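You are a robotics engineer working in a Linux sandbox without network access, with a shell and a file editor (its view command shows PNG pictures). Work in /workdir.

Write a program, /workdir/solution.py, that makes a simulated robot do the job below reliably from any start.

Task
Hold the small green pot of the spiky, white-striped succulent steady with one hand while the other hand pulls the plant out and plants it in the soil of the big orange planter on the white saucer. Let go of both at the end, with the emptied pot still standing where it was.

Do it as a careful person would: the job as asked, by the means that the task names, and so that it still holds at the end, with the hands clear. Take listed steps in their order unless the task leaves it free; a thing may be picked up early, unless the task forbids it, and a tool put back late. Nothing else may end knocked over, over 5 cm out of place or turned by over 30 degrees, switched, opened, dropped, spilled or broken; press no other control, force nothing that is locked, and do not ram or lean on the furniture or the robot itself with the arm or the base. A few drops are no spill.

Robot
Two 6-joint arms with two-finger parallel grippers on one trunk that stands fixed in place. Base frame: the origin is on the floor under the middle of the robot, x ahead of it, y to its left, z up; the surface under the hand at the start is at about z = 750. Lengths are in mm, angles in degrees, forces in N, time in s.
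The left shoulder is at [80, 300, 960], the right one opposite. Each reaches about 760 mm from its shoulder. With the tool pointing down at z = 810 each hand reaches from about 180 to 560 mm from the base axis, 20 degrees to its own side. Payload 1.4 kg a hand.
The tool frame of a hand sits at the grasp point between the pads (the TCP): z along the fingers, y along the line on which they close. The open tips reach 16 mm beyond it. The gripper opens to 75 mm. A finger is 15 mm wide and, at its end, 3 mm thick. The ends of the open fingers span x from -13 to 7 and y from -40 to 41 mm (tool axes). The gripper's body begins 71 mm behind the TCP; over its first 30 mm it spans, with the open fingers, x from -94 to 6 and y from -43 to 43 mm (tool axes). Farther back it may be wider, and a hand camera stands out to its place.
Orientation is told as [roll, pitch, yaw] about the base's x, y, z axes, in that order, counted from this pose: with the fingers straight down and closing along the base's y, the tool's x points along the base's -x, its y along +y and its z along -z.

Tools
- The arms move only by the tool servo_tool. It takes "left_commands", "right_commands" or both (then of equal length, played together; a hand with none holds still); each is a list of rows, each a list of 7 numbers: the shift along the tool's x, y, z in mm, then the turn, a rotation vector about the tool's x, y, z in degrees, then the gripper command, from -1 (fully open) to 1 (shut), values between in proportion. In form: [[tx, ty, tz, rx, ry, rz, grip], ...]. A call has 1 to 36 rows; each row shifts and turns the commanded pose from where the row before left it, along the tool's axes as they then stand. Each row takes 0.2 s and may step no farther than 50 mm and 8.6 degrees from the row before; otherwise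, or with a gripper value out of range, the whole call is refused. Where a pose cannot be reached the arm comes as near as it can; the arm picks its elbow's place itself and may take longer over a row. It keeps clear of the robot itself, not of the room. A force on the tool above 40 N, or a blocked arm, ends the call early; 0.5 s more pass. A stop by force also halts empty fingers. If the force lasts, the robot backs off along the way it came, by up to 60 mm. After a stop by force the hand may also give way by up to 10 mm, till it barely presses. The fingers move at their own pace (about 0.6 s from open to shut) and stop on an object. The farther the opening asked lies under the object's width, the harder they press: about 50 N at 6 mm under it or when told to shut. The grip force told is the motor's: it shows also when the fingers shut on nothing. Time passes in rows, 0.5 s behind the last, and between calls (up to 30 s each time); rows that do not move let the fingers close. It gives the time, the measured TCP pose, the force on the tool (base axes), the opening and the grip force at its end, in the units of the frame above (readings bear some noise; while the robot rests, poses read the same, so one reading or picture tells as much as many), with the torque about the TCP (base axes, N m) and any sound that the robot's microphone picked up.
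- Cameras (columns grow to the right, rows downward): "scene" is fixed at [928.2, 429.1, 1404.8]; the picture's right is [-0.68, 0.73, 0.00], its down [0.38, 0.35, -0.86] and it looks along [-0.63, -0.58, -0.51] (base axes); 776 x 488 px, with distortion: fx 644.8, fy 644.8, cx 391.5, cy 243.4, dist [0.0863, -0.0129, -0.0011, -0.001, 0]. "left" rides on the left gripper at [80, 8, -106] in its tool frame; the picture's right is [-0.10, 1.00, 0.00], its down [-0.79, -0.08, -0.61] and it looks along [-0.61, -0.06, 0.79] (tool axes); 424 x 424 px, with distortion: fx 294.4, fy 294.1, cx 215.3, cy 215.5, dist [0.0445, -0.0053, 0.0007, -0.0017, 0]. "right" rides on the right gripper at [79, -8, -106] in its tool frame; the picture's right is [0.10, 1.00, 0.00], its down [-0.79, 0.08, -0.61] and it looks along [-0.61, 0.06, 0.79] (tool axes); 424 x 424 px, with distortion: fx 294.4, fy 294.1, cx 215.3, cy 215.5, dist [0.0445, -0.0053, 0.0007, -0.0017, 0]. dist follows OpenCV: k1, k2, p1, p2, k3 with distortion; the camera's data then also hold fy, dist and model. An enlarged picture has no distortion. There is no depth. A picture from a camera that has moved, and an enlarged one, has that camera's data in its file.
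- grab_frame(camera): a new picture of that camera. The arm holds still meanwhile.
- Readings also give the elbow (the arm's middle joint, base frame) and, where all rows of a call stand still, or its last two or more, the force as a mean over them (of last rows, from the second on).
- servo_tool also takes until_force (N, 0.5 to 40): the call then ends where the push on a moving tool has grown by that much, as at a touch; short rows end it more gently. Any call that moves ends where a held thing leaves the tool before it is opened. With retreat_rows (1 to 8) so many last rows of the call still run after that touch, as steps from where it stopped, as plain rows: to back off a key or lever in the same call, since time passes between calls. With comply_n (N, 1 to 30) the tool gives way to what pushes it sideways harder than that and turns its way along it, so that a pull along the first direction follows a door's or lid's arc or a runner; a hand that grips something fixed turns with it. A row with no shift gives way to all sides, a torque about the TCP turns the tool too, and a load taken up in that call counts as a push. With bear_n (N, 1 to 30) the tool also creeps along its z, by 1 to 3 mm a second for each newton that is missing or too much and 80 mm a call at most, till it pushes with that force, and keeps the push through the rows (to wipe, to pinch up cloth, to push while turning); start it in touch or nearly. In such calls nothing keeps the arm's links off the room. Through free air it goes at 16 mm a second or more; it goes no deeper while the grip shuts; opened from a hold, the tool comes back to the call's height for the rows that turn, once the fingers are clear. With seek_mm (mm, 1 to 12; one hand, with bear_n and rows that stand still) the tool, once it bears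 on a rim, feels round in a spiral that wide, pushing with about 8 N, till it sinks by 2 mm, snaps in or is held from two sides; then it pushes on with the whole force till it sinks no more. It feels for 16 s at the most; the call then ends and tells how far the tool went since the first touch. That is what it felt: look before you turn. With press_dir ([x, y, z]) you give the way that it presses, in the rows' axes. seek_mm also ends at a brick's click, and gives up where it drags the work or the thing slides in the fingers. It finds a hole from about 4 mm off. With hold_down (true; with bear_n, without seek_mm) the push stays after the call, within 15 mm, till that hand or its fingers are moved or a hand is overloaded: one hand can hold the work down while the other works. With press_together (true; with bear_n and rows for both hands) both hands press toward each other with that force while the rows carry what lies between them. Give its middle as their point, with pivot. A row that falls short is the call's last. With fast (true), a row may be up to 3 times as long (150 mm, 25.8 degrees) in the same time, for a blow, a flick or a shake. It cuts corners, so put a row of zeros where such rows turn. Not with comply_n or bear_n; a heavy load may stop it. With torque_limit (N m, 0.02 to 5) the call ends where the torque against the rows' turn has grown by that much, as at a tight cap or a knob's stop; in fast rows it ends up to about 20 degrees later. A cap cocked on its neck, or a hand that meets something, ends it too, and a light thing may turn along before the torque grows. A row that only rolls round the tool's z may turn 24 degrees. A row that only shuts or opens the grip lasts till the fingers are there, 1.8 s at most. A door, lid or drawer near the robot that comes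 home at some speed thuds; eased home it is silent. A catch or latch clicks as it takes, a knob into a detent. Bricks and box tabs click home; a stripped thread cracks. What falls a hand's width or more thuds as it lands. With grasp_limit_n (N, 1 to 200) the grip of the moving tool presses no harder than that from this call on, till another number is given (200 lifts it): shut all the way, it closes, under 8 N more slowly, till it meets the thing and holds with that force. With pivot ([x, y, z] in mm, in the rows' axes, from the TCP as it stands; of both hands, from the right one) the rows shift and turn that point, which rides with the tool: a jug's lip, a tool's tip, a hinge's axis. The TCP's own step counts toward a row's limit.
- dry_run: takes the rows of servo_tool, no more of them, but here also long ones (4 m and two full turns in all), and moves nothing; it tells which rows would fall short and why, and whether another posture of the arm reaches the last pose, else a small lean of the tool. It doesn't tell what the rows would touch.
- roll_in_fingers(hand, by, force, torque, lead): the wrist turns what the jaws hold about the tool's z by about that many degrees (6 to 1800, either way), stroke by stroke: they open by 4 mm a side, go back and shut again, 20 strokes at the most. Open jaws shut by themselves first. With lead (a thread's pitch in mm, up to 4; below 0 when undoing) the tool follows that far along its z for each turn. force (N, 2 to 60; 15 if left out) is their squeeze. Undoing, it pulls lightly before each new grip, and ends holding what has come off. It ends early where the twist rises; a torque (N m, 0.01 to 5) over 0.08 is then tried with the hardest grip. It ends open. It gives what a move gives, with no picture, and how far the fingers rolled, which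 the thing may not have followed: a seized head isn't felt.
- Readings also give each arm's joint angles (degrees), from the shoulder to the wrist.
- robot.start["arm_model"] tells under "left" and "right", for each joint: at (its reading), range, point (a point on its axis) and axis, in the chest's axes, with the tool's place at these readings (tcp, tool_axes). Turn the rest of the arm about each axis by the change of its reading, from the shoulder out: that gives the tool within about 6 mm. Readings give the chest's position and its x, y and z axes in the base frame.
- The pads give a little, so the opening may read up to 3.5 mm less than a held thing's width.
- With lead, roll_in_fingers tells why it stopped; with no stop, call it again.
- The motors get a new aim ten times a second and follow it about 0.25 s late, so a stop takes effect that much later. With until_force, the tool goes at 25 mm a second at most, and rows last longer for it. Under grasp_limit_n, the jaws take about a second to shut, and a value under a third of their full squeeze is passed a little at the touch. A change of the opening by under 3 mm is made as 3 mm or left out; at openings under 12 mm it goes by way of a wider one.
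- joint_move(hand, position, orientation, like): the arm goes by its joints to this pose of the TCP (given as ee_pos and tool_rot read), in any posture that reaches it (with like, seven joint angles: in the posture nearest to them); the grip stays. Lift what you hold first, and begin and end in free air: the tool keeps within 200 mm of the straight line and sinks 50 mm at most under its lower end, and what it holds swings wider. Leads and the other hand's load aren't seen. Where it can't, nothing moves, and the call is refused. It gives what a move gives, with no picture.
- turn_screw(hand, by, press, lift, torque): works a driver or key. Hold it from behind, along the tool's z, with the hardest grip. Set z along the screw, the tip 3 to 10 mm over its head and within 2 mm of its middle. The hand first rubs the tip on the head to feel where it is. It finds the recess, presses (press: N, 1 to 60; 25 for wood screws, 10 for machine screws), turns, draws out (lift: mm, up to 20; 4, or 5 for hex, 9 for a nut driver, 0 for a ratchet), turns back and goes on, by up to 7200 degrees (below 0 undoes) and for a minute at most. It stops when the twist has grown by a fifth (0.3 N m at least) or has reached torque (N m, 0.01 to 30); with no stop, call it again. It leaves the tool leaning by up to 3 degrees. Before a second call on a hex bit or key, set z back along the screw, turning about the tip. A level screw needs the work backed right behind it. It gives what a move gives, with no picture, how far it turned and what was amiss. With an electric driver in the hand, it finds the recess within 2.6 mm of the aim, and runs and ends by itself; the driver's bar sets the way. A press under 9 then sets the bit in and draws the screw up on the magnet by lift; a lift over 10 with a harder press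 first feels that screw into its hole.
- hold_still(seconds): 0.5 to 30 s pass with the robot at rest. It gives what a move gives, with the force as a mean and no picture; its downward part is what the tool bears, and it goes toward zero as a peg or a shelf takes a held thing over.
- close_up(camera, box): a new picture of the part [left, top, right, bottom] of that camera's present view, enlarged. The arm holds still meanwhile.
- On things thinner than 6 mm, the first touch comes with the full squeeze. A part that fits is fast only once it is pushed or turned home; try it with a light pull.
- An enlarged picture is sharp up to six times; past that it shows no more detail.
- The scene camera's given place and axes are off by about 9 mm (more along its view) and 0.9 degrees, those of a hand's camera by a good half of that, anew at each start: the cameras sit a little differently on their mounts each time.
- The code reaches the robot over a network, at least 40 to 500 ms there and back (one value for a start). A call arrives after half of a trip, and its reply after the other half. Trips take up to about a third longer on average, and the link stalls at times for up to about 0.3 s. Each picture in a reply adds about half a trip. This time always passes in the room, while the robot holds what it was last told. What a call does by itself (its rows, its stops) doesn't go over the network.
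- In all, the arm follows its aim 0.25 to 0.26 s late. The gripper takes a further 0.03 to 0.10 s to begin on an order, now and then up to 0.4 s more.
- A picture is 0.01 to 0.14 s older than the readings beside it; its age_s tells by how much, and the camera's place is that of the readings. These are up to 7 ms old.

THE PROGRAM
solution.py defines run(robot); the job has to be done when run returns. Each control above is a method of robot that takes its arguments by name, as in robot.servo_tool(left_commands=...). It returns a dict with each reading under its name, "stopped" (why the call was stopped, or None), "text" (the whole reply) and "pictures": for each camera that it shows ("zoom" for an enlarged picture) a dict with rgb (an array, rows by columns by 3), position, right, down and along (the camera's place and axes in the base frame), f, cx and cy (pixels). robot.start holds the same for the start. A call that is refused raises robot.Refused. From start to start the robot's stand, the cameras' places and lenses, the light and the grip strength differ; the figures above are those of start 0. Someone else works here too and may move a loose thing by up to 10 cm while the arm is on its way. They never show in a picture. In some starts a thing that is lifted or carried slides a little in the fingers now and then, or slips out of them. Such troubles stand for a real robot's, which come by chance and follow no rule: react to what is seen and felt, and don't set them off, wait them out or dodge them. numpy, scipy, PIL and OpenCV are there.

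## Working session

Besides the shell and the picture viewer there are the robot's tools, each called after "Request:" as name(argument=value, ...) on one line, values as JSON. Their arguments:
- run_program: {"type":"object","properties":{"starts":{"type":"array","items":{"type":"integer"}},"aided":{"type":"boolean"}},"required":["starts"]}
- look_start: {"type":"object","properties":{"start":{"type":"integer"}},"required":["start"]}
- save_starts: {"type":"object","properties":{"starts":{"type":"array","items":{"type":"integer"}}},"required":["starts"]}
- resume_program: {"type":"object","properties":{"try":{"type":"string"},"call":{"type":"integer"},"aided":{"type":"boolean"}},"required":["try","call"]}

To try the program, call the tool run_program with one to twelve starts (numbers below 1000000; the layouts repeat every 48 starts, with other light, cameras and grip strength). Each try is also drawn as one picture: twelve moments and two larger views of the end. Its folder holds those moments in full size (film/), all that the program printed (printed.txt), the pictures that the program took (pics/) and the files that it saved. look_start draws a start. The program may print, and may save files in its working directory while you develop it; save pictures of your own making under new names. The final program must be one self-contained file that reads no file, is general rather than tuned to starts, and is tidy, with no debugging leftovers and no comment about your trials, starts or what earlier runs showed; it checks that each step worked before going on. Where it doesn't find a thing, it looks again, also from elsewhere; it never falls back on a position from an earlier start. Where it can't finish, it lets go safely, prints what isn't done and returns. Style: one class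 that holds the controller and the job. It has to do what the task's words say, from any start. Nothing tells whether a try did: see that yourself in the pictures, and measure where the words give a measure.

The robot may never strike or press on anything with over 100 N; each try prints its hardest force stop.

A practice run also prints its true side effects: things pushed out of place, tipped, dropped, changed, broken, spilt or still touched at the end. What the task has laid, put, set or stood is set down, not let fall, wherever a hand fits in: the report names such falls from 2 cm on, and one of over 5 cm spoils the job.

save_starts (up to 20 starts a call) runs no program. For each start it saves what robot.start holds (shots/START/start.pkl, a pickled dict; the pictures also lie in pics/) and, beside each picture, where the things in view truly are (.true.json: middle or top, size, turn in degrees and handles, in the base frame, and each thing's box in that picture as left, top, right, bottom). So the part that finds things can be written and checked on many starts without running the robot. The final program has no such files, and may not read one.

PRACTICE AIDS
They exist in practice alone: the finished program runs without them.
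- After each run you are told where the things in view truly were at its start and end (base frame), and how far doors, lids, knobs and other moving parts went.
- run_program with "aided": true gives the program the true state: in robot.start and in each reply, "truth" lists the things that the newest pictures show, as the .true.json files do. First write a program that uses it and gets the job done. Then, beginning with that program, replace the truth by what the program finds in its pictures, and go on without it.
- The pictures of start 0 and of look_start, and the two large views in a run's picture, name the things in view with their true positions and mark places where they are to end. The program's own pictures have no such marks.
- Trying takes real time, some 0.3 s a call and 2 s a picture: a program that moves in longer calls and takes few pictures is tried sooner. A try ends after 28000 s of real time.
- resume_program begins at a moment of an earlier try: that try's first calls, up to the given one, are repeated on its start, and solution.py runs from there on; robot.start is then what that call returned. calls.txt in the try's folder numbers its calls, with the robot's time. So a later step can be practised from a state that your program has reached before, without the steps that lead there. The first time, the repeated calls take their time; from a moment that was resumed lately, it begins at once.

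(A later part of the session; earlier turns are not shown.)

```bash
cd /workdir; sed -n 1,480p dev/job.py
```

```text
"""Repots the striped succulent: the left hand steadies its pot, the right one plants it in the orange planter.

Lengths are in mm and angles in degrees. The arms' readings are off by more than the job allows, so each hand
measures what it is about to touch with its own camera, in the posture in which it will touch it.
"""
from contextlib import suppress
from itertools import product
from types import SimpleNamespace

import cv2
import numpy as np
from scipy.ndimage import map_coordinates
from scipy.optimize import least_squares
from scipy.signal import find_peaks
from scipy.spatial import ConvexHull
from scipy.spatial.transform import Rotation

UP = np.array([0.0, 0.0, 1.0])
FLAT = np.array([1.0, 1.0, 0.0])
FINGERS_DOWN = np.diag([-1.0, 1.0, -1.0])
HANDS = ("left", "right")
OPEN = 75.0
TABLE_Z = 750.0
TRAVEL_Z = 1055.0
JOINT_PACE = 3.0

# The hand on the pot lies camera-up, which keeps its fingers and body under the other hand.
HOLD_PITCH, HOLD_HEIGHT, HOLD_BACK, HOLD_FORCE = 44.0, 39.0, 20.0, 15.0
PRESS = 12.0
# The other hand reaches a little past and under the rosette's middle, which puts that amid the fingers' faces.
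GRIP_HEADING, GRIP_PAST, GRIP_UNDER, GRIP_FORCE = 40.0, 5.0, 5.0, 35.0
GRIP_PITCHES = (25, 22, 19, 16)
MIDDLE_OVER_POT, MIDDLE_OVER_ROOT, MIDDLE_OVER_NECK = 88.0, 85.0, 33.0
STANDING_Z, LYING_Z, LYING_TILT = TABLE_Z + MIDDLE_OVER_ROOT, TABLE_Z + 29, 84.0
SOIL_UNDER_RIM, PLANT_DEPTH, TWIST = 35.0, 52.0, 15.0

# Points on the fingers, body, wrist and camera of the open hand, in tool axes.
HAND = np.array([(x, side * y, z) for xs, y, z in (
    ((-5, 7), 41, 16), ((-30, 7), 45, -12), ((-94, -45, 7), 62, -60), ((-94, 7), 44, -92),
    ((-75, -15), 30, -150), ((-75, -15), 30, -200), ((45, 100), 18, -115)) for x in xs for side in (-1, 0, 1)])


class Trouble(Exception):
    pass


def turn(degrees):
    return Rotation.from_rotvec(degrees, degrees=True).as_matrix()


def turn_of(matrix):
    return Rotation.from_matrix(matrix).as_rotvec(degrees=True)


def norm(v):
    return np.linalg.norm(v)


def unit(v):
    return v / norm(v)


def wrap(angle, period=360):
    return (angle + period / 2) % period - period / 2


def ahead(heading):
    return turn(heading * UP)[:, 0]


def heading_of(v):
    return np.degrees(np.arctan2(v[1], v[0]))


def at_height(point, z):
    return np.array([point[0], point[1], z])


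def aim(heading, pitch):
    """Tool axes that point along a heading, pitched below the horizontal, with the camera underneath."""
    return turn(heading * UP) @ turn([0, pitch - 90, 0]) @ FINGERS_DOWN


LEFT_READY = np.array([430.0, 300.0, 930.0]), aim(80, 100)


def lean_of(axes):
    """The shortest turn from the vertical to the z of these axes."""
    pivot = np.cross(UP, axes[:, 2])
    return turn(pivot / max(norm(pivot), 1e-9) * np.degrees(np.arctan2(norm(pivot), axes[2, 2])))


def arm_of(start, hand):
    model, chest = start["arm_model"][hand], np.array(start["chest position"])
    used = [i for i, axis in enumerate(model["axis"]) if np.any(axis)]
    rest, limits, points, pivots = (np.array(model[key])[used] for key in ("at", "range", "point", "axis"))
    return SimpleNamespace(rest=rest, limits=limits, points=points + chest, pivots=pivots,
                           tcp=np.array(model["tcp"]) + chest, tool=np.array(model["tool_axes"]).T)


def nearest(arm, at, axes, spare):
    """The nearest pose that leaves every joint some angle to spare and the elbow bent.

    Gives that pose, how far off it is, and the joints' angles there.
    """
    def reached(angles):
        p, r = arm.tcp, arm.tool
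        for point, matrix in zip(arm.points[::-1], turn(arm.pivots * (angles - arm.rest)[:, None])[::-1]):
            p, r = point + matrix @ (p - point), matrix @ r
        return p, r

    def miss(angles):
        p, r = reached(angles)
        return np.r_[p - at, turn_of(r @ axes.T)]

    low, high = arm.limits[:, 0] + spare, arm.limits[:, 1] - spare
    low[2] = 15 + 4 * spare
    best = least_squares(miss, arm.rest, bounds=(low, high), max_nfev=40)
    return reached(best.x), norm(best.fun), best.x


def pacing(arm, at, axes, shift, swing, pace):
    """The share of a straight move for each row. The soft arm swings unless its big joints turn slowly."""
    pieces = int(max(norm(shift) / 15, norm(swing) / 15)) + 1
    shares = np.linspace(0, 1, pieces + 1)
    angles = np.array([nearest(arm, at + s * shift, axes @ turn(s * swing), 1.0)[2][:3] for s in shares])
    rows = np.maximum(np.abs(np.diff(angles, axis=0)).max(1) / JOINT_PACE,
                      max(norm(shift) / pace, norm(swing) / 6, 0.1) / pieces)
    rows = np.r_[0, np.cumsum(rows)]
    speeds = np.r_[0, 0.5, np.ones(int(rows[-1])), 0.5]
    return np.diff(np.interp(np.cumsum(speeds) / speeds.sum() * rows[-1], rows, shares))


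def view_of(picture, shift=0.0):
    f = picture["f"]
    axes = np.array([picture[key] for key in ("right", "down", "along")]).T
    return SimpleNamespace(
        rgb=cv2.GaussianBlur(picture["rgb"].astype(np.float32), (0, 0), 0.8),
        size=np.array(picture["rgb"].shape[1::-1]),
        eye=np.array(picture["position"], float) + shift,
        axes=Rotation.from_matrix(axes).as_matrix(),
        lens=np.array([[f, 0, picture["cx"]], [0, picture.get("fy", f), picture["cy"]], [0, 0, 1]]),
        dist=np.array(picture.get("dist", np.zeros(5)), float))


def project(view, points):
    q = (points - view.eye) @ view.axes
    depth = np.maximum(q[..., 2], 1.0)
    x, y = q[..., 0] / depth, q[..., 1] / depth
    k1, k2, p1, p2, k3 = view.dist
    r2 = np.minimum(x * x + y * y, 4.0)
    gain = 1 + r2 * (k1 + r2 * (k2 + r2 * k3))
    bent = np.stack([x * gain + 2 * p1 * x * y + p2 * (r2 + 2 * x * x),
                     y * gain + 2 * p2 * x * y + p1 * (r2 + 2 * y * y)], -1)
    return bent * view.lens.diagonal()[:2] + view.lens[:2, 2]


def ray(view, uv):
    x, y = cv2.undistortPoints(np.array(uv, float).reshape(1, 1, 2), view.lens, view.dist).ravel()
    return unit(view.axes @ [x, y, 1])


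def pixels_per_mm(view, point):
    return view.lens[0, 0] / max((point - view.eye) @ view.axes[:, 2], 30.0)


def shows(view, point):
    uv = project(view, point)
    return np.all((uv > 0) & (uv < view.size))


def box_round(view, point, half):
    k = min(half * pixels_per_mm(view, point), view.size.min() / 2)
    middle = np.clip(project(view, point), k, view.size - k)
    return [int(v) for v in (*(middle - k), *(middle + k))]


def sample(image, uv):
    if image.ndim == 3:
        return np.stack([sample(image[..., c], uv) for c in range(image.shape[2])], -1)
    return map_coordinates(image, [uv[..., 1], uv[..., 0]], order=1, cval=np.nan)


def green(view):
    r, g, b = np.log(np.moveaxis(view.rgb, 2, 0) + 6)
    return np.clip((g - 0.58 * r - 0.42 * b - 0.03) / 0.17, 0, 1)


def orange(view):
    r, g, _ = np.moveaxis(view.rgb, 2, 0)
    return np.clip(((r - g) / (r + g + 12) - 0.2) / 0.15, 0, 1)


def ring(half, radius, z, n):
    """A square with rounded corners, which is a circle where the radius is half its width."""
    angle = np.radians(90 * (np.arange(4)[:, None] + (np.arange(n) + 0.5) / n)).ravel()
    corner = np.repeat([[1, 1], [-1, 1], [-1, -1], [1, -1]], n, axis=0) * (half - radius)
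    return np.c_[corner + radius * np.c_[np.cos(angle), np.sin(angle)], np.full(4 * n, z)]


def patch(radius, step, heights):
    """Points that fill a level disc at each of these heights."""
    across = range(-radius, radius + 1, step)
    return np.array([(x, y, z) for x in across for y in across for z in heights if np.hypot(x, y) <= radius])


def vessel(top, foot, height, rounding, **traits):
    """The traits: a name, a colour, the z of the foot, the width of the lip, the share of the outline that must
    match, and the sine of the lowest angle from which the far rim shows behind what grows inside."""
    n = 4 if rounding < 1 else 9
    corners = np.vstack([ring(top, rounding * top, height, n), ring(foot, rounding * foot, 0, n)])
    return SimpleNamespace(corners=corners, top=top, height=height, grain=height / 40,
                           yaws=(0, 30, -30) if rounding < 1 else (0,), **traits)


POT = vessel(25.3, 20.5, 58.0, 0.26, name="the small green pot", colour=green, z=TABLE_Z, lip=0.0, share=0.5,
             far_rim=0.3)
PLANTER = vessel(77.5, 48.0, 121.0, 1.0, name="the orange planter", colour=orange, z=TABLE_Z + 4, lip=3.0,
                 share=0.3, far_rim=0.0)


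def outline(view, shape, foot, axes):
    """Points of the vessel where its colour ends in the picture, and the picture's outward directions there."""
    corners, n = shape.corners, len(shape.corners) // 2
    uv = project(view, foot + corners @ axes.T)
    eye = axes.T @ (view.eye - foot)
    hull = ConvexHull(uv, qhull_options="QJ").vertices
    edges = {frozenset(edge): (*edge, uv.mean(0), 0.0) for edge in zip(hull, np.roll(hull, -1))}
    for i in range(n):
        j, sight = (i + 1) % n, unit(eye - corners[i])
        facing = unit(np.cross(corners[j] - corners[i], corners[i] - corners[i + n])) @ sight
        if facing > 0.2:
            edges.setdefault(frozenset((i, j)), (i, j, uv[i + n], shape.lip))
        elif sight[2] < shape.far_rim:
            edges.pop(frozenset((i, j)), None)
    points, normals = [], []
    for a, b, inside, inset in edges.values():
        normal = unit((uv[b] - uv[a])[::-1] * [1, -1])
        count = max(1, round(norm(corners[b] - corners[a]) / shape.grain))
        along = corners[a] + np.outer((np.arange(count) + 0.5) / count, corners[b] - corners[a])
        points.append(along * (1 - FLAT * inset / shape.top))
        normals.append(np.tile(normal * np.sign(normal @ (uv[a] - inside)), (count, 1)))
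    return np.vstack(points), np.vstack(normals)


def search(view, colour, shape, foot, axes, reach, depth=0.0):
    """Slides the outline over the picture round a guess, set back by depth. Gives the best contrast and its foot."""
    half = axes[:, 2] * shape.height / 2
    sight = foot + half - view.eye
    middle = view.eye + sight + unit(sight) * depth
    k, centre = pixels_per_mm(view, middle), project(view, middle)
    points, normals = outline(view, shape, middle - half, axes)
    uv = project(view, middle - half + points @ axes.T) - centre
    r, slide = int(np.abs(uv).max() + 3 * shape.grain * k) + 2, int(reach * k)
    if r > 2 * view.size.max():
        return 0.0, foot
    stencil = np.zeros((2 * r + 1, 2 * r + 1), np.float32)
    for out in (-2.1, -1.4, -0.7, 0.7, 1.4, 2.1):
        at = np.round(uv + out * shape.grain * k * normals + r).astype(int)
        np.add.at(stencil, (at[:, 1], at[:, 0]), -np.sign(out) / (3 * len(uv)))
    part = cv2.getRectSubPix(colour, (2 * (r + slide) + 1,) * 2, tuple(map(float, centre)))
    _, score, _, corner = cv2.minMaxLoc(cv2.matchTemplate(part, stencil, cv2.TM_CCORR))
    return score, view.eye + ray(view, centre + corner - slide) * (norm(sight) + depth) - half


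def guesses(view, shape, foot, axes, reach):
    """Where the outline sits best in the picture at each of five distances, best first."""
    colour = shape.colour(view)
    found = [search(view, colour, shape, foot, axes, reach, depth) for depth in np.linspace(-0.7, 0.7, 5) * reach]
    return [foot for _, foot in sorted(found, key=lambda f: -f[0])]


def fit(view, shape, foot, axes, give, slack=100.0):
    """Draws the outline onto the picture's edges. Gives the share of it that matches, and the pose.

    give tells by how many degrees the vessel may be expected to turn about x, y and z, slack how far to shift.
    """
    colour, first_foot, first_axes = shape.colour(view), foot, axes
    for span in (3.5, 3, 2, 1.5, 1, 1):
        points, normals = outline(view, shape, foot, axes)
        uv = project(view, foot + points @ axes.T)
        k = pixels_per_mm(view, foot + UP * shape.height / 2) * shape.grain
        wide = max(3, round(1.5 * k))
        steps = np.arange(-int(2 * span * k) - wide - 1, int(2 * span * k) + wide + 2) / 2
        track = uv[:, None] + steps[:, None] * normals[:, None]
        tint, rgb = sample(colour, track), np.nan_to_num(sample(view.rgb, track))
        total = np.cumsum(np.pad(np.nan_to_num(tint), ((0, 0), (1, 0))), 1)
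        i = np.arange(wide, len(steps) - wide)
        drop = (total[:, i] - total[:, i - wide] - total[:, i + wide + 1] + total[:, i + 1]) / wide
        sharp = np.linalg.norm(rgb[:, i + 2] - rgb[:, i - 2], axis=2)
        j = (drop * np.sqrt(sharp) * (1 - 0.3 * (steps[i] / (span * k)) ** 2)).argmax(1)
        strength = drop[np.arange(len(j)), j]
        visible = np.isfinite(tint).all(1)
        good = visible & (strength > 0.15) & (j > 0) & (j < len(i) - 1)
        if good.sum() < 20:
            return 0.0, foot, axes
        edge = uv + steps[i][j][:, None] * normals

        def moved(x):
            turned = turn(x[3:]) @ axes
            return foot + x[:3] + (axes - turned)[:, 2] * shape.height / 2, turned

        def misses(at, turned):
            return ((project(view, at + points @ turned.T) - edge) * normals).sum(1) / k

        def cost(x):
            at, turned = moved(x)
            e = misses(at, turned)[good] / (0.25 * span)
            return np.r_[np.sign(e) * np.sqrt(np.log1p(e * e) * strength[good]),
                         turn_of(turned @ first_axes.T) / give, (at - first_foot) / slack]

        foot, axes = moved(least_squares(cost, np.zeros(6), method="lm", max_nfev=100).x)
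    matched = good & (np.abs(misses(foot, axes)) < max(0.45, 0.8 / k))
    return matched.sum() / max(visible.sum(), 0.6 * len(visible)), foot, axes


def on_table(view, shape, foot):
    """The place on the table where the vessel is seen in the same direction."""
    sight = foot + UP * shape.height / 2 - view.eye
    return foot + sight * (shape.z - foot[2]) / sight[2]


def scan(view, shape):
    """The likeliest places of the vessel on the table, best first."""
    colour, found = shape.colour(view), []
    for x in range(350, 751, 100):
        for y in range(-400, 401, 100):
            tile = np.array([x, y, shape.z])
            if shows(view, tile + UP * shape.height / 2):
                for yaw in shape.yaws:
                    score, foot = search(view, colour, shape, tile, turn(yaw * UP), 60)
                    found.append((score, on_table(view, shape, foot), yaw))
    places = []
    for score, foot, yaw in sorted(found, key=lambda f: -f[0]):
        if all(norm(np.cross(unit(foot - view.eye), other - foot)) > shape.top for other, _ in places):
            places.append((foot, yaw))
    return places[:4]


def rosette(angle):
    """The fan of leaves as seen from the side, one mm to a pixel, round its middle."""
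    u, v = np.mgrid[-45:46, -45:46]
    cos, sin, _ = ahead(angle)
    up, side = cos * u + sin * v + MIDDLE_OVER_NECK, np.abs(cos * v - sin * u)
    inside = (up > 0) & (side < np.where(up > 7, 2.5 + 0.8 * up, 3.3))
    return np.float32(inside * np.clip((54 - np.hypot(up, side)) / 22, 0, 0.9))


def lying(heading):
    """The axes of the plant on its side, with its leaves toward a heading."""
    return turn(heading * UP) @ turn([0, LYING_TILT, 0])


class Repotter:
    def __init__(self, robot):
        self.robot = robot
        self.now = dict(robot.start)
        self.arm = {hand: arm_of(robot.start, hand) for hand in HANDS}
        self.command = {hand: self.pose(hand) for hand in HANDS}
        self.opening = {hand: OPEN for hand in HANDS}
        self.mount = {hand: np.zeros(3) for hand in HANDS}
        self.lean = {hand: np.eye(3) for hand in HANDS}
        self.pot = self.bed = self.held = None
        self.pulled = False

    # Moving

    def pose(self, hand):
        tilt = Rotation.from_euler("xyz", self.now[hand + "_tool_rot"], degrees=True).as_matrix()
        return np.array(self.now[hand + "_ee_pos"]), tilt @ FINGERS_DOWN

    def width(self, hand):
        return self.now[hand + "_gripper_width"]

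    def bearing(self, hand, point):
        return heading_of(point - self.arm[hand].points[0])

    def play(self, hand, steps, **options):
        rows = [[*map(float, step), float(1 - 2 * self.opening[hand] / OPEN)] for step in steps]
        for i in range(0, len(rows), 36):
            self.now.update(self.robot.servo_tool(**{hand + "_commands": rows[i:i + 36]}, **options))
            if self.now["stopped"]:
                self.command = {side: self.pose(side) for side in HANDS}
                raise Trouble(f"the move was {self.now['stopped'].split(';')[0]}")

    def follow(self, hand, poses, pace=25.0):
        """Leads the commanded pose through these poses on straight lines."""
        at, axes = self.command[hand]
        steps = []
        for goal, goal_axes in poses:
            (goal, goal_axes), lack, _ = nearest(self.arm[hand], goal, goal_axes, 1.0)
            if lack > 15:
                raise Trouble(f"the {hand} hand can't reach far enough")
            swing = turn_of(axes.T @ goal_axes)
            for share in pacing(self.arm[hand], at, axes, goal - at, swing, pace):
                steps.append(np.r_[axes.T @ (goal - at), swing] * share)
                axes = axes @ turn(swing * share)
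            at = goal
        self.command[hand] = (at, axes)
        self.play(hand, steps)

    def settle(self, hand):
        """Waits till the arm has stopped swinging."""
        for _ in range(6):
            before = self.pose(hand)[0]
            self.now.update(self.robot.hold_still(seconds=0.5))
            if norm(self.pose(hand)[0] - before) < 1:
                return

    def miss(self, hand, at):
        """What the hand lacks of a place. A little along the arm is let pass: it costs the elbow a wide swing."""
        miss, outward = at - self.pose(hand)[0], ahead(self.bearing(hand, at))
        return miss - outward * np.clip(miss @ outward, -2, 2)

    def corrected(self, hand, at, axes):
        """The command that makes up for most of what the soft arm still misses of a pose."""
        swing = turn(0.6 * turn_of(axes @ self.pose(hand)[1].T))
        return self.command[hand][0] + 0.75 * self.miss(hand, at), swing @ self.command[hand][1]

    def go(self, hand, at, upright_axes, within=3.0, pace=20.0):
        """Brings the hand to a pose in free air and corrects it till the readings agree."""
        axes = self.lean[hand] @ upright_axes
        self.follow(hand, [(at, axes)], pace)
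        for _ in range(8):
            if norm(self.miss(hand, at)) < within and norm(turn_of(axes @ self.pose(hand)[1].T)) < 1 + within / 4:
                return
            better = self.corrected(hand, at, axes)
            if norm(better[0] - at) > 25:
                break
            self.follow(hand, [better], 10)
        if norm(self.miss(hand, at)) > within + 7:
            raise Trouble(f"the {hand} hand is held back")

    def relax(self, hand):
        """Commands the pose that the hand has, so that the arm won't spring when the fingers move."""
        self.follow(hand, [self.pose(hand)], 5)

    def jaws(self, hand, opening, force=200):
        self.opening[hand] = opening
        self.play(hand, [np.zeros(6)], grasp_limit_n=force)
        return self.width(hand)

    def reaches(self, hand, poses):
        return all(nearest(self.arm[hand], at, self.lean[hand] @ axes, 4.0)[1] < 0.5 for at, axes in poses)

    def choose(self, hand, options, poses_of):
        """The first of the options whose poses are all within reach."""
        for option in options:
            if self.reaches(hand, poses_of(option)):
                return option
        raise Trouble(f"the {hand} hand has no posture for the work")

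    def rise(self, hand):
        at, axes = self.command[hand]
        self.follow(hand, [(at_height(at, max(at[2], 1000)), axes)], 15)

    # Looking

    def look(self, camera, box=None):
        if box is None:
            picture = self.robot.grab_frame(camera=camera)["pictures"][camera]
        else:
            picture = self.robot.close_up(camera=camera, box=box)["pictures"]["zoom"]
        return view_of(picture, self.pose(camera)[1] @ self.mount[camera] if camera in HANDS else 0.0)

    def find_fingers(self, hand):
        """Learns how the camera sits on the hand from where it sees the fingertips at two openings."""
        views, tips = [], []
        at, axes = self.pose(hand)
        for opening in (26, OPEN):
            half = self.jaws(hand, opening) / 2 + 1
            views.append(self.look(hand, [85, 70, 345, 330]))
            tips += [[6, -half, 16], [6, half, 16]]
        tips = at + np.array(sorted(tips, key=lambda tip: tip[1])) @ axes.T
        change = np.log(views[0].rgb + 10) - np.log(views[1].rgb + 10)
        change -= np.median(change, axis=(0, 1))
        change = np.linalg.norm(change, axis=2) + 2 * np.abs(change[..., 0] - change[..., 2])
        mask = cv2.morphologyEx(np.uint8(change > 0.2), cv2.MORPH_OPEN, np.ones((3, 3)))
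        _, labels, stats, _ = cv2.connectedComponentsWithStats(mask)
        mask = (labels > 0) & (stats[labels, cv2.CC_STAT_AREA] > 1500)
```

```bash
cd /workdir; sed -n 480,961p dev/job.py
```

```text
        mask = (labels > 0) & (stats[labels, cv2.CC_STAT_AREA] > 1500)
        skyline = np.where(mask.any(0), mask.argmax(0), len(mask))
        seen = []
        for u in find_peaks(-skyline, prominence=25, distance=40)[0]:
            near = np.arange(max(u - 12, 0), min(u + 13, len(skyline)))
            seen.append([np.average(near, weights=np.maximum(skyline[u] + 4 - skyline[near], 0)), skyline[u]])
        if len(seen) == 4:
            best = least_squares(lambda shift: (project(views[1], tips - axes @ shift) - seen).ravel(), np.zeros(3))
            if np.abs(best.fun).max() < 6 and norm(best.x) < 20:
                self.mount[hand] = best.x
                return
        raise Trouble(f"the {hand} camera doesn't see the fingertips")

    def spot(self, camera, shape):
        """Looks for a vessel anywhere on the table. Gives its foot and yaw, or None."""
        wide = self.look(camera)
        for foot, yaw in scan(wide, shape):
            if shows(wide, foot + UP * shape.height / 2):
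                view = self.look(camera, box_round(wide, foot + UP * shape.height / 2, 1.6 * shape.top + 30))
                foot = guesses(view, shape, foot, turn(yaw * UP), 40)[0]
                share, foot, axes = fit(view, shape, foot, turn(yaw * UP), np.array([1, 1, 15]))
                if share > shape.share and abs(foot[2] - shape.z) < 60:
                    return on_table(view, shape, foot), wrap(heading_of(axes[:, 0]), 90)
        return None

    def locate(self, shape, hand):
        """Finds a vessel with the scene camera, else from several places with this hand's camera too."""
        found, side = self.spot("scene", shape), 1 if hand == "left" else -1
        for y, heading in ((300, 0), (200, -20), (300, -35), (400, 20)):
            if found:
                return found
            self.rise(hand)
            self.follow(hand, [(np.array([420, side * y, TRAVEL_Z]), aim(side * heading, 65))])
            found = self.spot("scene", shape) or self.spot(hand, shape)
        if not found:
            raise Trouble(f"{shape.name} wasn't found")
        return found

    def measure(self, hand, shape, foot, yaw, reach, give, slack=100.0, share=None):
        """Measures a vessel near a guess, in the terms of this hand's readings. Gives its foot and yaw.

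        The vessel stands upright, so its seeming lean is the hand's own, which is kept for later moves.
        """
        tcp, lean = self.pose(hand)[0], self.lean[hand]
        foot, axes = tcp + lean @ (foot - tcp), lean @ turn(yaw * UP)
        view = self.look(hand)
        feet = guesses(view, shape, foot, axes, reach)[:3] if reach else []
        if shape is POT:
            view = self.look(hand, box_round(view, feet[0] + UP * shape.height / 2, 2.4 * shape.top))
        matched, foot, axes = max((fit(view, shape, f, axes, np.array([give, give, 10]), slack)
                                   for f in feet + [foot]), key=lambda result: result[0])
        lean = lean_of(axes)
        foot = tcp + lean.T @ (foot - tcp)
        if matched < (share or shape.share) or norm(turn_of(lean)) > 16 or abs(foot[2] - shape.z) > 50:
            raise Trouble(f"the {hand} hand doesn't see {shape.name}")
        self.lean[hand] = lean
        return foot, heading_of(lean.T @ axes[:, 0])

    def seen(self, view, points):
        """Where points, given in the terms of the right hand's readings, lie in its camera's view."""
        tcp = self.pose("right")[0]
        return project(view, tcp + (points - tcp) @ self.lean["right"].T)

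    def greenness(self, points, hidden=()):
        """How much green the right camera sees at these points. It is blind within the hidden posts."""
        view = self.look("right")
        image = green(view)
        for foot, radius, top in hidden:
            rings = np.vstack([ring(radius, radius, z, 4) for z in (foot[2], top)]) + foot * FLAT
            cv2.fillConvexPoly(image, cv2.convexHull(np.int32(self.seen(view, rings).clip(-1e4, 1e4))), 0.0)
        return np.nan_to_num(sample(image, self.seen(view, points)))

    def find_rosette(self, middle, axes, reach, most, hidden=()):
        """Looks for the rosette in the yz plane of these axes, shifted by up to reach and leaning by up to most.

        Gives the match, its middle and its lean about x.
        """
        u, v = np.mgrid[-reach - 45:reach + 46, -reach - 45:reach + 46]
        plane = middle + u[..., None] * axes[:, 2] - v[..., None] * axes[:, 1]
        image, found = self.greenness(plane, hidden), []
        for angle in range(-most, most + 1, 3):
            fan = rosette(angle)
            unlike, _, (j, i), _ = cv2.minMaxLoc(cv2.matchTemplate(image, fan, cv2.TM_SQDIFF))
            found.append((1 - unlike / np.sum(fan ** 2), plane[i + 45, j + 45], angle))
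        return max(found, key=lambda f: f[0])

    def survey(self, point, back, heading, steepest):
        """Takes the right hand high up before a point and tips its camera down toward it."""
        over = at_height(point - back * ahead(heading), 1000)
        pitch = self.choose("right", range(steepest, 29, -5), lambda pitch: [(over, aim(heading, pitch))])
        self.rise("right")
        self.go("right", over, aim(heading, pitch), 8)

    # The planter

    def survey_planter(self):
        """Measures the planter from above and from the side, and chooses a free place in its soil."""
        foot = sighted = self.locate(PLANTER, "right")[0]
        self.survey(foot, 90, self.bearing("right", foot) + 20, 70)
        foot, _ = self.measure("right", PLANTER, foot, 0, 50, 3)
        leaves = patch(84, 4, PLANTER.height + np.array([10, 20, 30, 40]))
        leaves = leaves[self.greenness(foot + leaves) > 0.6]
        self.plan_bed(foot, sighted, leaves)

        heading = self.bed.heading
        beside, axes = foot - 80 * ahead(heading) + UP * (PLANTER.height + 62), aim(heading, 35)
        self.follow("right", [(beside + 40 * UP, self.lean["right"] @ axes)])
        self.go("right", beside, axes, 5)
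        foot, _ = self.measure("right", PLANTER, foot, 0, 25, 3)
        self.plan_bed(foot, sighted, leaves[self.greenness(foot + leaves) > 0.6])
        self.follow("right", [(at_height(beside - 40 * ahead(heading), TRAVEL_Z), aim(heading, 40))])
        if self.planter_shift().any() or norm((foot - sighted) * FLAT) > 65:
            raise Trouble("the cameras don't agree on the planter's place")

    def plan_bed(self, foot, sighted, leaves):
        """Plans the planting away from the leaves of what grows there already."""
        bearing = self.bearing("right", foot)
        crowded = len(leaves) > 60
        taken = heading_of(leaves.mean(0)) if crowded else bearing
        self.bed = SimpleNamespace(foot=foot, sighted=sighted, leaves=leaves, lean=self.lean["right"],
                                   neighbour=64 * crowded * ahead(taken), offset=-14 * crowded * ahead(taken))
        headings = sorted(np.arange(-60, 61, 5) + bearing,
                          key=lambda h: abs(h - bearing) / 100 + max(abs(wrap(h - taken)) - 75, 0))
        pitch = self.held.pitch if self.held else GRIP_PITCHES[0]
        self.bed.heading = self.choose("right", headings, lambda heading: self.planting_poses(pitch, heading))

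    def planting_poses(self, pitch, heading):
        return [(self.bed.foot + self.bed.offset + (PLANTER.height + up) * UP, aim(heading + twist, pitch))
                for up, twist in ((105, 0), (45, TWIST), (45, -TWIST), (-10, TWIST), (-10, -TWIST))]

    def planter_shift(self):
        """How far the scene camera shows the planter to have been moved since it was measured."""
        found = self.spot("scene", PLANTER)
        if found and 12 < norm(found[0] - self.bed.sighted) < 130:
            return found[0] - self.bed.sighted
        return np.zeros(3)

    # The pot

    def find_pot(self):
        foot, yaw = self.locate(POT, "left")
        self.pot = SimpleNamespace(foot=foot, yaw=yaw, sighted=foot)

    def hold_pot(self):
        foot, yaw = self.pot.foot, self.pot.yaw

        def pose(heading, back, up):
            return (foot + (HOLD_HEIGHT + up) * UP - (HOLD_BACK + back) * ahead(heading),
                    aim(heading + 180, 180 - HOLD_PITCH))

        self.follow("left", [LEFT_READY])
        for back, up, reach, give, within in ((95, 95, 60, 3, 8), (70, 35, 20, 3, 5), (50, 10, 12, 2, 3),
                                              (0, 0, 0, 0, 1.5)):
            headings = sorted(np.arange(-120, -59, 2), key=lambda h: abs(wrap(h - yaw, 90)) + abs(h + 90) / 10)
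            self.pot.heading = self.choose("left", headings, lambda h: [pose(h, back, up), pose(h, 0, 0)])
            self.go("left", *pose(self.pot.heading, back, up), within, 20 if reach else 10)
            if reach:
                foot, yaw = self.measure("left", POT, foot, yaw, reach, give)
        self.relax("left")
        self.jaws("left", 0, HOLD_FORCE)
        self.check_pot_held()
        self.pot.foot, self.pot.yaw = at_height(foot, POT.z), self.pot.heading + 90

    def press_pot(self):
        at, axes = self.command["left"]
        self.follow("left", [(at_height(at, self.pose("left")[0][2] - PRESS), axes)], 4)

    def holds_pot(self):
        return 40 < self.width("left") < 56

    def check_pot_held(self):
        if not self.holds_pot():
            raise Trouble("the left hand has no hold of the pot")

    def release_pot(self):
        self.relax("left")
        self.jaws("left", OPEN)
        at, axes = self.command["left"]
        back = -unit(axes[:, 2] * FLAT)
        self.follow("left", [(at + 45 * back + 30 * UP, axes), LEFT_READY], 12)

    # The plant

    def shut_on(self, middle, axes, pitch):
        """Grips the plant and keeps its pose in tool axes."""
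        if not 44 < self.jaws("right", 0, GRIP_FORCE) < 68:
            raise Trouble("the right hand didn't get hold of the plant")
        at, hand = self.pose("right")[0], self.lean["right"].T @ self.pose("right")[1]
        self.held = SimpleNamespace(middle=hand.T @ (middle - at) * [1, 0, 1], axes=hand.T @ axes, pitch=pitch)

    def holding(self, middle, axes):
        """The pose of the hand that gives the plant this pose."""
        hand = axes @ self.held.axes.T
        return middle - hand @ self.held.middle, hand

    def take_plant(self):
        """Takes the plant out of its pot, or from the table if it has slipped and the pot's mouth shows no soil."""
        foot, yaw, facing = self.pot.foot, self.pot.yaw, turn(GRIP_HEADING * UP)

        def pose(back, up, pitch):
            at = foot + (MIDDLE_OVER_POT - GRIP_UNDER + up) * UP + (GRIP_PAST - back) * facing[:, 0]
            return at, aim(GRIP_HEADING, pitch)

        self.check_pot_held()
        self.press_pot()
        self.follow("right", [(at_height(pose(150, 0, 0)[0], TRAVEL_Z), aim(GRIP_HEADING, 35))])
        self.go("right", *pose(100, 60, 40), 8)
        foot, yaw = self.measure("right", POT, foot, yaw, 45, 3)
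        if self.pulled and self.greenness(foot - 10 * facing[:, 0] + patch(12, 2, [POT.height])).mean() > 0.65:
            return self.pick_up()
        pitch = self.choose("right", GRIP_PITCHES, lambda pitch: [pose(0, 0, pitch), pose(0, 70, pitch)])
        for back, reach, give in ((70, 20, 3), (35, 8, 1)):
            self.go("right", *pose(back, 0, pitch))
            foot, yaw = self.measure("right", POT, foot, yaw, reach, give)
        steady = self.pose("left")[0]
        # The last stretch slopes down, which takes the fingertips over those of the left hand.
        self.go("right", *pose(24, 11, pitch), within=6, pace=8)
        self.go("right", *pose(0, 0, pitch), within=2, pace=8)
        if norm((self.pose("left")[0] - steady) * FLAT) > 7:
            self.go("right", *pose(35, 10, pitch), within=6, pace=8)
            raise Trouble("the right hand pushes the pot aside")
        self.shut_on(foot + MIDDLE_OVER_POT * UP, facing, pitch)
        self.pulled = True
        self.pull_out()

    def pull_out(self):
        """Draws the root ball straight up out of the pot, then lifts it past the left hand's camera."""
        start, axes = self.pose("right")
        for _ in range(12):
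            at, aside = self.command["right"][0], ahead(self.pot.heading)
            risen = self.pose("right")[0][2] - start[2]
            if self.holds_pot() and risen > POT.height + 4:
                return self.follow("right", [(at + 40 * aside + 10 * UP, axes),
                                             (at_height(at + 70 * aside, TRAVEL_Z), axes)], 12)
            # A harder pull would make the soft arm fling the plant once it came free.
            if not self.holds_pot() or at[2] - start[2] > risen + 65:
                break
            goal = start + min(risen + 20, POT.height + 14) * UP
            self.follow("right", [self.corrected("right", goal, axes)], 4)
        self.follow("right", [(start, axes)], 4)
        self.held = None
        raise Trouble("the plant doesn't come out of the pot")

    def check_hold(self):
        """Sees how the plant now sits in the fingers."""
        self.settle("right")
        held = self.held
        at, hand = self.pose("right")[0], self.lean["right"].T @ self.pose("right")[1]
        match, middle, lean = self.find_rosette(at + hand @ held.middle, hand @ held.axes, 25, 36)
        if match < 0.25:
            raise Trouble("the plant sits badly in the fingers")
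        held.middle = hand.T @ (middle - at) * [1, 0, 1]
        held.axes = held.axes @ turn([lean - np.clip(lean, -5, 5), 0, 0])

    def in_soil(self, foot, depth):
        """The hand's pose when the root ball reaches so far into the soil of the planter with this foot."""
        up = PLANTER.height - SOIL_UNDER_RIM - depth + MIDDLE_OVER_ROOT
        return self.holding(foot + self.bed.offset + up * UP, turn(self.bed.heading * UP))

    def carry(self):
        """Takes the plant over the planter, and follows that if it has been moved."""
        self.lean["right"] = self.bed.lean
        for _ in range(3):
            at, axes = self.in_soil(self.bed.foot, 0)
            self.follow("right", [(at_height(at, TRAVEL_Z), self.bed.lean @ axes)], 12)
            shift = self.planter_shift()
            if not shift.any():
                return
            self.plan_bed(self.bed.foot + shift, self.bed.sighted + shift, self.bed.leaves)
        raise Trouble("the planter doesn't stay in its place")

    def plant(self):
        """Works the root ball down into the soil with small twists, till it is buried or near that and stuck."""
        bed, foot, before = self.bed, self.bed.foot, -np.inf
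        goal, upright = self.in_soil(foot, 0)
        self.go("right", *self.in_soil(foot, -SOIL_UNDER_RIM - 25), 4, 10)
        self.go("right", *self.in_soil(foot, -8), 3, 10)
        for _ in range(16):
            now = self.pose("right")[0]
            depth = self.in_soil(foot, 0)[0][2] - now[2]
            if PLANT_DEPTH - 14 < depth < before + 2.5:
                return
            before = depth
            if depth < 25:
                with suppress(Trouble):
                    foot, _ = self.measure("right", PLANTER, bed.foot, 0, 0, 0.2, 3, 0.15)
            # Once the soil holds the root ball, a change of place would only tip the plant in the fingers.
            if depth < 10:
                goal = self.in_soil(foot, 0)[0]
            at, axes = self.corrected("right", at_height(goal, now[2]), bed.lean @ upright)
            low = max(at[2] - np.clip(PLANT_DEPTH - depth, 0, 12), now[2] - 25)
            # An arm that presses down gives way outward too, so its command may lie farther aside.
            aside, most = (at - now) * FLAT, 6 + 0.4 * max(now[2] - low, 0)
            self.follow("right", [
                (at_height(now + aside / max(norm(aside) / most, 1), z), turn(twist * UP) @ axes) for z, twist in zip(
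                    np.linspace(at[2], low, 5)[[1, 2, 3, 4, 4]], (TWIST, -TWIST, TWIST, -TWIST, 0))])
            if depth > PLANT_DEPTH - 4:
                return
        raise Trouble("the root ball doesn't go all the way into the soil")

    def release_plant(self):
        self.held = None
        self.relax("right")
        self.jaws("right", OPEN)
        at, axes = self.pose("right")
        self.go("right", at + 25 * UP, self.lean["right"].T @ axes, 3, 5)
        self.follow("right", [(at + 90 * UP - 30 * ahead(self.bed.heading), axes),
                              (at_height(at - 90 * ahead(self.bed.heading), TRAVEL_Z), axes)], 15)

    # A fallen plant

    def posts(self):
        """What stands round the work as upright cylinders: foot, radius and z of the top. The first two are green."""
        pot, planter, wrist = self.pot.foot, self.bed.foot, -ahead(self.pot.heading)
        return [(pot, 36, pot[2] + 60), (planter + self.bed.neighbour + 95 * UP, 46, planter[2] + 175),
                (planter, 90, planter[2] + 20), (planter, 80, planter[2] + PLANTER.height),
                (pot + 45 * wrist, 20, pot[2] + 200), (pot + 75 * wrist, 55, pot[2] + 110),
                (pot + 150 * wrist, 60, pot[2] + 220)]

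    def clearance(self, poses):
        """How far the right hand stays from the posts in these poses. Below zero too where it would meet the table."""
        points = np.vstack([at + HAND @ axes.T for at, axes in poses])
        if points[:, 2].min() < TABLE_Z:
            return -100.0
        return min(np.maximum(np.hypot(*(points - foot)[:, :2].T) - radius, points[:, 2] - top).min()
                   for foot, radius, top in self.posts())

    def free_place(self):
        """A place on the table before the gap between pot and planter."""
        return at_height(0.68 * self.pot.foot + 0.32 * self.bed.foot - 75 * ahead(0), LYING_Z)

    def find_fallen(self):
        """Looks for the plant on the table from one place after another.

        Gives the middle of its rosette and the heading in which it lies, which is None if it stands.
        """
        for shift in ((0, 0, 0), (120, 0, 0), (0, -130, 0), (0, 110, 0), (200, -40, 0), (120, -250, 0)):
            place = self.free_place() + shift
            with suppress(Trouble):
                self.survey(place, 70, self.bearing("right", place), 85)
                match, place, _ = self.find_rosette(place, turn([0, 90, 0]), 200, 180, self.posts()[:2])
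                if match > 0.2:
                    return self.size_up(place)
        raise Trouble("the fallen plant wasn't found")

    def size_up(self, place):
        """Two views agree on the place of the leaves only at their true height. Their edges meet at the neck."""
        grid = np.dstack([*np.mgrid[-80:81, -80:81], np.zeros((161, 161))])
        planes, middles = np.array([grid + at_height(place, z) for z in (LYING_Z, STANDING_Z)]), []
        for back, steepest in ((150, 50), (80, 85)):
            self.survey(place, back, self.bearing("right", place), steepest)
            images = self.greenness(planes, self.posts()[:2]) + 1e-6
            middles.append(np.array([np.average(plane, (0, 1), np.dstack([image] * 3))
                                     for plane, image in zip(planes, images)]))
        if_lying, if_standing = np.linalg.norm(middles[0] - middles[1], axis=1)
        if min(if_lying, if_standing) > 25 or images[0].sum() < 400:
            raise Trouble("what shows green there isn't the plant")
        if if_standing < if_lying:
            return middles[1][1], None
        slopes, offsets = np.dstack(np.gradient(images[0])), (middles[1][0] - planes[0])[..., :2]
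        from_neck = np.linalg.lstsq(slopes.reshape(-1, 2), (slopes * offsets).sum(2).ravel(), rcond=None)[0]
        return middles[1][0], heading_of(from_neck)

    def over(self, middle, axes, pitch, *heights):
        """The hand's poses so far above its grip on a plant with this middle and these axes."""
        hand = axes @ aim(0, pitch)
        return [(middle + hand @ [GRIP_UNDER, 0, GRIP_PAST] + up * UP, hand) for up in heights]

    def plan_grasp(self, middle, heading):
        """The plant's axes and the pitch of the clearest grip that is within reach and also serves for planting."""
        axes, step = (turn(self.bearing("right", middle) * UP), 22) if heading is None else (lying(heading), 8)
        rated = []
        for roll, pitch in product(range(-3, 4), (25, 31, 19)):
            rolled = axes @ turn(roll * step * UP)
            room = self.clearance(self.over(middle, rolled, pitch, 0, 70))
            if room > 0:
                rated.append((4 * abs(roll) - min(room, 25), (rolled, pitch)))
        grasps = [grasp for _, grasp in sorted(rated, key=lambda r: r[0])]
        return self.choose("right", grasps, lambda grasp: self.over(middle, *grasp, 0, 70)
                           + self.planting_poses(grasp[1], self.bed.heading))

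    def pick_up(self):
        """Takes the plant up from the table and holds it upright."""
        middle, heading = self.find_fallen()
        axes, pitch = self.plan_grasp(middle, heading)
        (above, hand), = self.over(middle, axes, pitch, 140)
        self.follow("right", [(above, self.lean["right"] @ hand)])
        for _ in range(2):
            self.go("right", *self.over(middle, axes, pitch, 50)[0], 2, 10)
            match, better, _ = self.find_rosette(middle, axes, 20, 24, () if heading is None else self.posts()[:2])
            middle = better if match > 0.45 else middle
        self.go("right", *self.over(middle, axes, pitch, 0)[0], 6, 6)
        self.shut_on(middle, axes, pitch)
        (at, hand), place = self.command["right"], self.free_place()
        steep = aim(self.bearing("right", place), pitch if heading is None else 70)
        self.follow("right", [(at + 75 * UP, hand), (at_height(place, 1010), steep),
                              (at_height(place, TRAVEL_Z), aim(self.bed.heading, pitch))], 10)

    def put_down(self):
        """Stands the plant on the table and lets go."""
        at, hand = self.holding(at_height(self.free_place(), STANDING_Z), turn(GRIP_HEADING * UP))
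        self.follow("right", [(at_height(self.command["right"][0], TRAVEL_Z), self.command["right"][1]),
                              (at_height(at, TRAVEL_Z), self.lean["right"] @ hand)], 12)
        self.go("right", at + 25 * UP, hand, 3, 10)
        at, axes = self.command["right"]
        self.follow("right", [(at - 40 * UP, axes)], 5)
        self.held = None
        self.jaws("right", OPEN)
        self.follow("right", [(at + 50 * UP, axes)], 8)

    # The job

    def transplant(self):
        if not self.held:
            self.take_plant()
        self.check_hold()
        self.carry()
        self.plant()

    def regroup(self):
        """Brings the right hand back up after a trouble, open unless it still holds the plant."""
        if self.held and self.jaws("right", 0, GRIP_FORCE) < 44:
            self.held = None
        if not self.held:
            self.jaws("right", OPEN)
        self.rise("right")

    def check_result(self):
        bed = self.bed
        self.survey(bed.foot, 110, bed.heading, 60)
        foot, _ = self.measure("right", PLANTER, bed.foot, 0, 25, 3)
        middle = foot + bed.offset + (PLANTER.height - SOIL_UNDER_RIM - PLANT_DEPTH + MIDDLE_OVER_ROOT) * UP
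        if self.greenness(middle + patch(18, 3, [0])).mean() < 0.25:
            raise Trouble("the plant isn't seen standing in the planter")
        if norm(self.locate(POT, "left")[0] - self.pot.sighted) > 40:
            raise Trouble("the pot isn't seen where it stood")
        if norm(self.planter_shift()) > 45:
            raise Trouble("the planter isn't seen where it stood")

    def let_go(self):
        """Frees both hands. A plant that is still held is first stood on the table."""
        with suppress(Trouble, self.robot.Refused):
            self.regroup()
            if self.held:
                self.put_down()
        with suppress(Trouble, self.robot.Refused):
            if self.opening["left"] < OPEN:
                self.release_pot()

    def persist(self, step, *remedies, times=3):
        """Does a step. Where it fails, applies the remedies and tries again."""
        for _ in range(times - 1):
            try:
                return step()
            except Trouble as trouble:
                print(f"Trying again: {trouble}.")
            for remedy in remedies:
                remedy()
        return step()

    def run(self):
        undone = "holding the pot and moving the plant"
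        try:
            for hand in HANDS:
                self.persist(lambda: self.find_fingers(hand), lambda: self.rise(hand))
            self.find_pot()
            self.persist(self.survey_planter)
            self.persist(self.hold_pot, self.release_pot, self.find_pot)
            undone = "moving the plant into the planter"
            self.persist(self.transplant, self.regroup, times=5)
            undone = "letting go and checking the result"
            self.release_plant()
            self.release_pot()
            self.persist(self.check_result, times=2)
            print("The succulent stands in the planter and its empty pot where it was.")
        except (Trouble, self.robot.Refused) as trouble:
            self.let_go()
            print(f"Not done: {undone}, because {trouble}.")


def run(robot):
    Repotter(robot).run()
```

```bash
cd /workdir; cat dev/wrap.py; cat runs/069_start2004/calls.txt | sed -n 45,80p; cat runs/069_start2004/printed.txt; ls runs/069_start2004
```

```text
"""dev wrapper: logs the job's steps"""
import pickle, numpy as np, cv2, importlib, traceback, time
import job
np.set_printoptions(precision=1,suppress=True,linewidth=250)
POTN,PLN,PTN,JN,SN='zebra haworthia nursery pot','zebra haworthia','terracotta-coloured planter','jade crassula','white saucer'
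S={'n':0,'calls':0,'time':0,'truth':{}}
def fmt(x):
    if isinstance(x,(float,np.floating)): return f'{x:.2f}'
    if isinstance(x,tuple): return '('+' '.join(fmt(y) for y in x)+')'
    if isinstance(x,np.ndarray) and x.shape==(3,3): return 'R'+str(job.turn_of(x))
    if hasattr(x,'corners'): return x.name.split()[-1]
    if hasattr(x,'lens'): return 'view'
    return str(x)
def log(*a):
    with open('log.txt','a') as f: print(f"[{S['time']:.0f} #{S['calls']}]",*map(fmt,a),file=f)
def truth():
    out=[]
    for n,k in ((POTN,'pot'),(PLN,'plant'),(JN,'jade'),(PTN,'planter')):
        t=S['truth'].get(n)
        if t: out.append(f"{k} {[int(c) for c in t['centre']]} y{t['yaw']:.0f} t{t['tilt']} z{t['foot_top_z'][0]:.0f}")
    return ' | '.join(out)
class Robot:
    def __init__(s,r): s.r=r; s.start=r.start; s.Refused=r.Refused
    def __getattr__(s,k):
        f=getattr(s.r,k)
        def g(**kw):
            S['calls']+=1; r=f(**kw); S['time']=r.get('time',S['time'])
            if r.get('truth'): S['truth'].update({t['name']:t for t in r['truth']})
            if r.get('stopped'): log('STOPPED',r['stopped'])
            elif k=='servo_tool':
                extra=[l for l in r['text'].splitlines() if l.split(':')[0].strip() not in r and l.strip()]
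                if extra: log('TEXT',extra)
            return r
        return g
_fit=job.fit
def fit(view,shape,foot,axes,give,*a):
    r=_fit(view,shape,foot,axes,give,*a); S['n']+=1
    pickle.dump(dict(view={k:(np.float16(v) if k=='rgb' else v) for k,v in vars(view).items()},shape=shape.name,foot=foot,axes=axes,give=give,out=r,truth=dict(S['truth']),now=S.get('now')),open(f"f{S['n']:02d}.pkl",'wb'))
    im=np.uint8(view.rgb[:,:,::-1]).copy()
    p,_=job.outline(view,shape,r[1],r[2])
    for u in job.project(view,r[1]+p@r[2].T): cv2.circle(im,tuple(np.round(np.clip(u,-1e4,1e4)).astype(int)),1,(0,255,255),-1)
    cv2.putText(im,f'{r[0]:.2f}',(5,40),0,.7,(255,255,255),2); cv2.imwrite(f"m{S['n']:02d}.png",im)
    log('    fit',S['n'],shape,r[0],r[1],r[2]); return r
job.fit=fit
def logged(name,show_truth=False,after=None):
    f=getattr(job.Repotter,name)
    def g(s,*a,**k):
        S['now']={k:v for k,v in s.now.items() if k not in('pictures','text','arm_model','truth')}
        try: r=f(s,*a,**k)
        except Exception as e:
            log(name,'RAISED',repr(e),truth()); raise
        if show_truth is True and name!='rim_height': pickle.dump((S['calls'],{k:v for k,v in vars(s).items() if k not in('robot','now')}),open(f'state_{name}.pkl','wb')); __import__('shutil').copy(f'state_{name}.pkl',f"state_{S['calls']}.pkl")
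        log(name,*[x for x in a if isinstance(x,str) or hasattr(x,'corners')],'->',r,*(after(s,*a) if after else ()),truth() if show_truth else ''); return r
    setattr(job.Repotter,name,g)
have=lambda n:hasattr(job.Repotter,n)
logged('find_fingers',after=lambda s,h:(s.mount[h],))
logged('spot'); logged('measure',after=lambda s,h,*a:('lean',s.lean[h]))
logged('jaws')
for n in ('hold_pot','shut_on','pull_out','check_hold','carry','plant','release_plant','release_pot','regroup','put_down','pick_up','check_result'): logged(n,True,lambda s,*a:(s.width('right'),*((s.held.pitch,s.held.middle,job.aim(0,s.held.pitch)@s.held.axes) if s.held else ())))
logged('find_fallen','t')
logged('plan_grasp'); logged('size_up','t')
_fr=job.Repotter.find_rosette
def fr(s,middle,axes,reach,most,hidden=()):
    look=s.look; keep=[]
    s.look=lambda *a:(keep.append(look(*a)),keep[-1])[1]
    try: r=_fr(s,middle,axes,reach,most,hidden)
    finally: del s.look
    v=keep[0]; S['n']+=1
    pickle.dump(dict(view={k:(np.float16(x) if k=='rgb' else x) for k,x in vars(v).items()},now={k:s.now[k] for k in('right_ee_pos','right_tool_rot')},lean=s.lean['right'],args=(middle,axes,reach,most,hidden),out=r,truth=dict(S['truth'])),open(f"r{S['n']:02d}.pkl",'wb'))
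    im=np.uint8(v.rgb[:,:,::-1]).copy(); A=axes@job.turn([r[2],0,0])
    pts=np.array([r[1]+u*A[:,2]+t*A[:,1] for u,t in((-85,0),(-33,0),(2,30),(20,0),(2,-30),(-33,0))])
    cv2.polylines(im,[np.int32(np.clip(s.seen(v,pts),-1e4,1e4))],False,(0,255,255),1)
    cv2.putText(im,f'{r[0]:.2f} {r[2]}',(5,40),0,.7,(255,255,255),2); cv2.imwrite(f"r{S['n']:02d}.png",im)
    log('    rosette',S['n'],r[0],axes.T@(r[1]-middle),r[2]); return r
job.Repotter.find_rosette=fr
logged('survey_planter',True,lambda s:(s.bed.foot,s.bed.offset,s.bed.heading))
def run(robot):
    S['truth']={t['name']:t for t in robot.start.get('truth') or []}; log('start',truth())
    job.run(Robot(robot)); log('end',truth())
_play=job.Repotter.play
def play(s,hand,steps,**o):
    try: return _play(s,hand,steps,**o)
    finally:
        p,r=s.pose(hand); c,cr=s.command[hand]
        with open('moves.txt','a') as f: print(f"[{S['time']:.0f} #{S['calls']}]",hand[0],len(steps),'p',p,'c-p',c-p,'rot',job.turn_of(cr@r.T),'F',np.array(s.now[hand+'_force']),'q',np.array(s.now[hand+'_joint angles']),'w',s.width(hand),'|',truth(),file=f)
job.Repotter.play=play

def restore(robot,folder,name):
    n,st=pickle.load(open(f'/workdir/runs/{folder}/state_{name}.pkl','rb'))
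    s=job.Repotter.__new__(job.Repotter); s.__dict__.update(st); s.robot=Robot(robot); s.now=dict(robot.start); S['calls']=n
    S['truth']={t['name']:t for t in robot.start.get('truth') or []}
    return s

45 67.7 s servo_tool
46 67.8 s grab_frame
47 68.1 s close_up
48 70.8 s servo_tool
49 72.0 s servo_tool
50 72.1 s grab_frame
51 72.4 s close_up
52 74.9 s servo_tool
53 76.6 s servo_tool
54 77.8 s servo_tool
55 79.4 s servo_tool
56 81.2 s servo_tool
57 82.9 s servo_tool
58 84.7 s servo_tool
59 86.5 s servo_tool
60 88.2 s servo_tool
61 90.4 s servo_tool
62 94.8 s servo_tool
63 95.7 s servo_tool
64 97.1 s servo_tool
65 98.3 s servo_tool
66 100.0 s servo_tool
67 102.8 s servo_tool
68 105.9 s servo_tool
69 106.0 s grab_frame
70 106.3 s close_up
71 107.4 s grab_frame
72 110.3 s servo_tool
73 114.3 s servo_tool
74 114.5 s grab_frame
75 117.1 s servo_tool
76 122.2 s servo_tool
77 122.3 s grab_frame
78 123.7 s servo_tool
79 129.2 s servo_tool
80 129.4 s grab_frame
Trying again: the move was stopped in row 14 (right hand): the held thing left the tool.
Trying again: the right hand has no posture for the work.
Trying again: the right hand has no posture for the work.
Trying again: the right hand has no posture for the work.
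Not done: moving the plant into the planter, because the right hand has no posture for the work.
calls.txt
film
film.png
pics
printed.txt
solution.py
```

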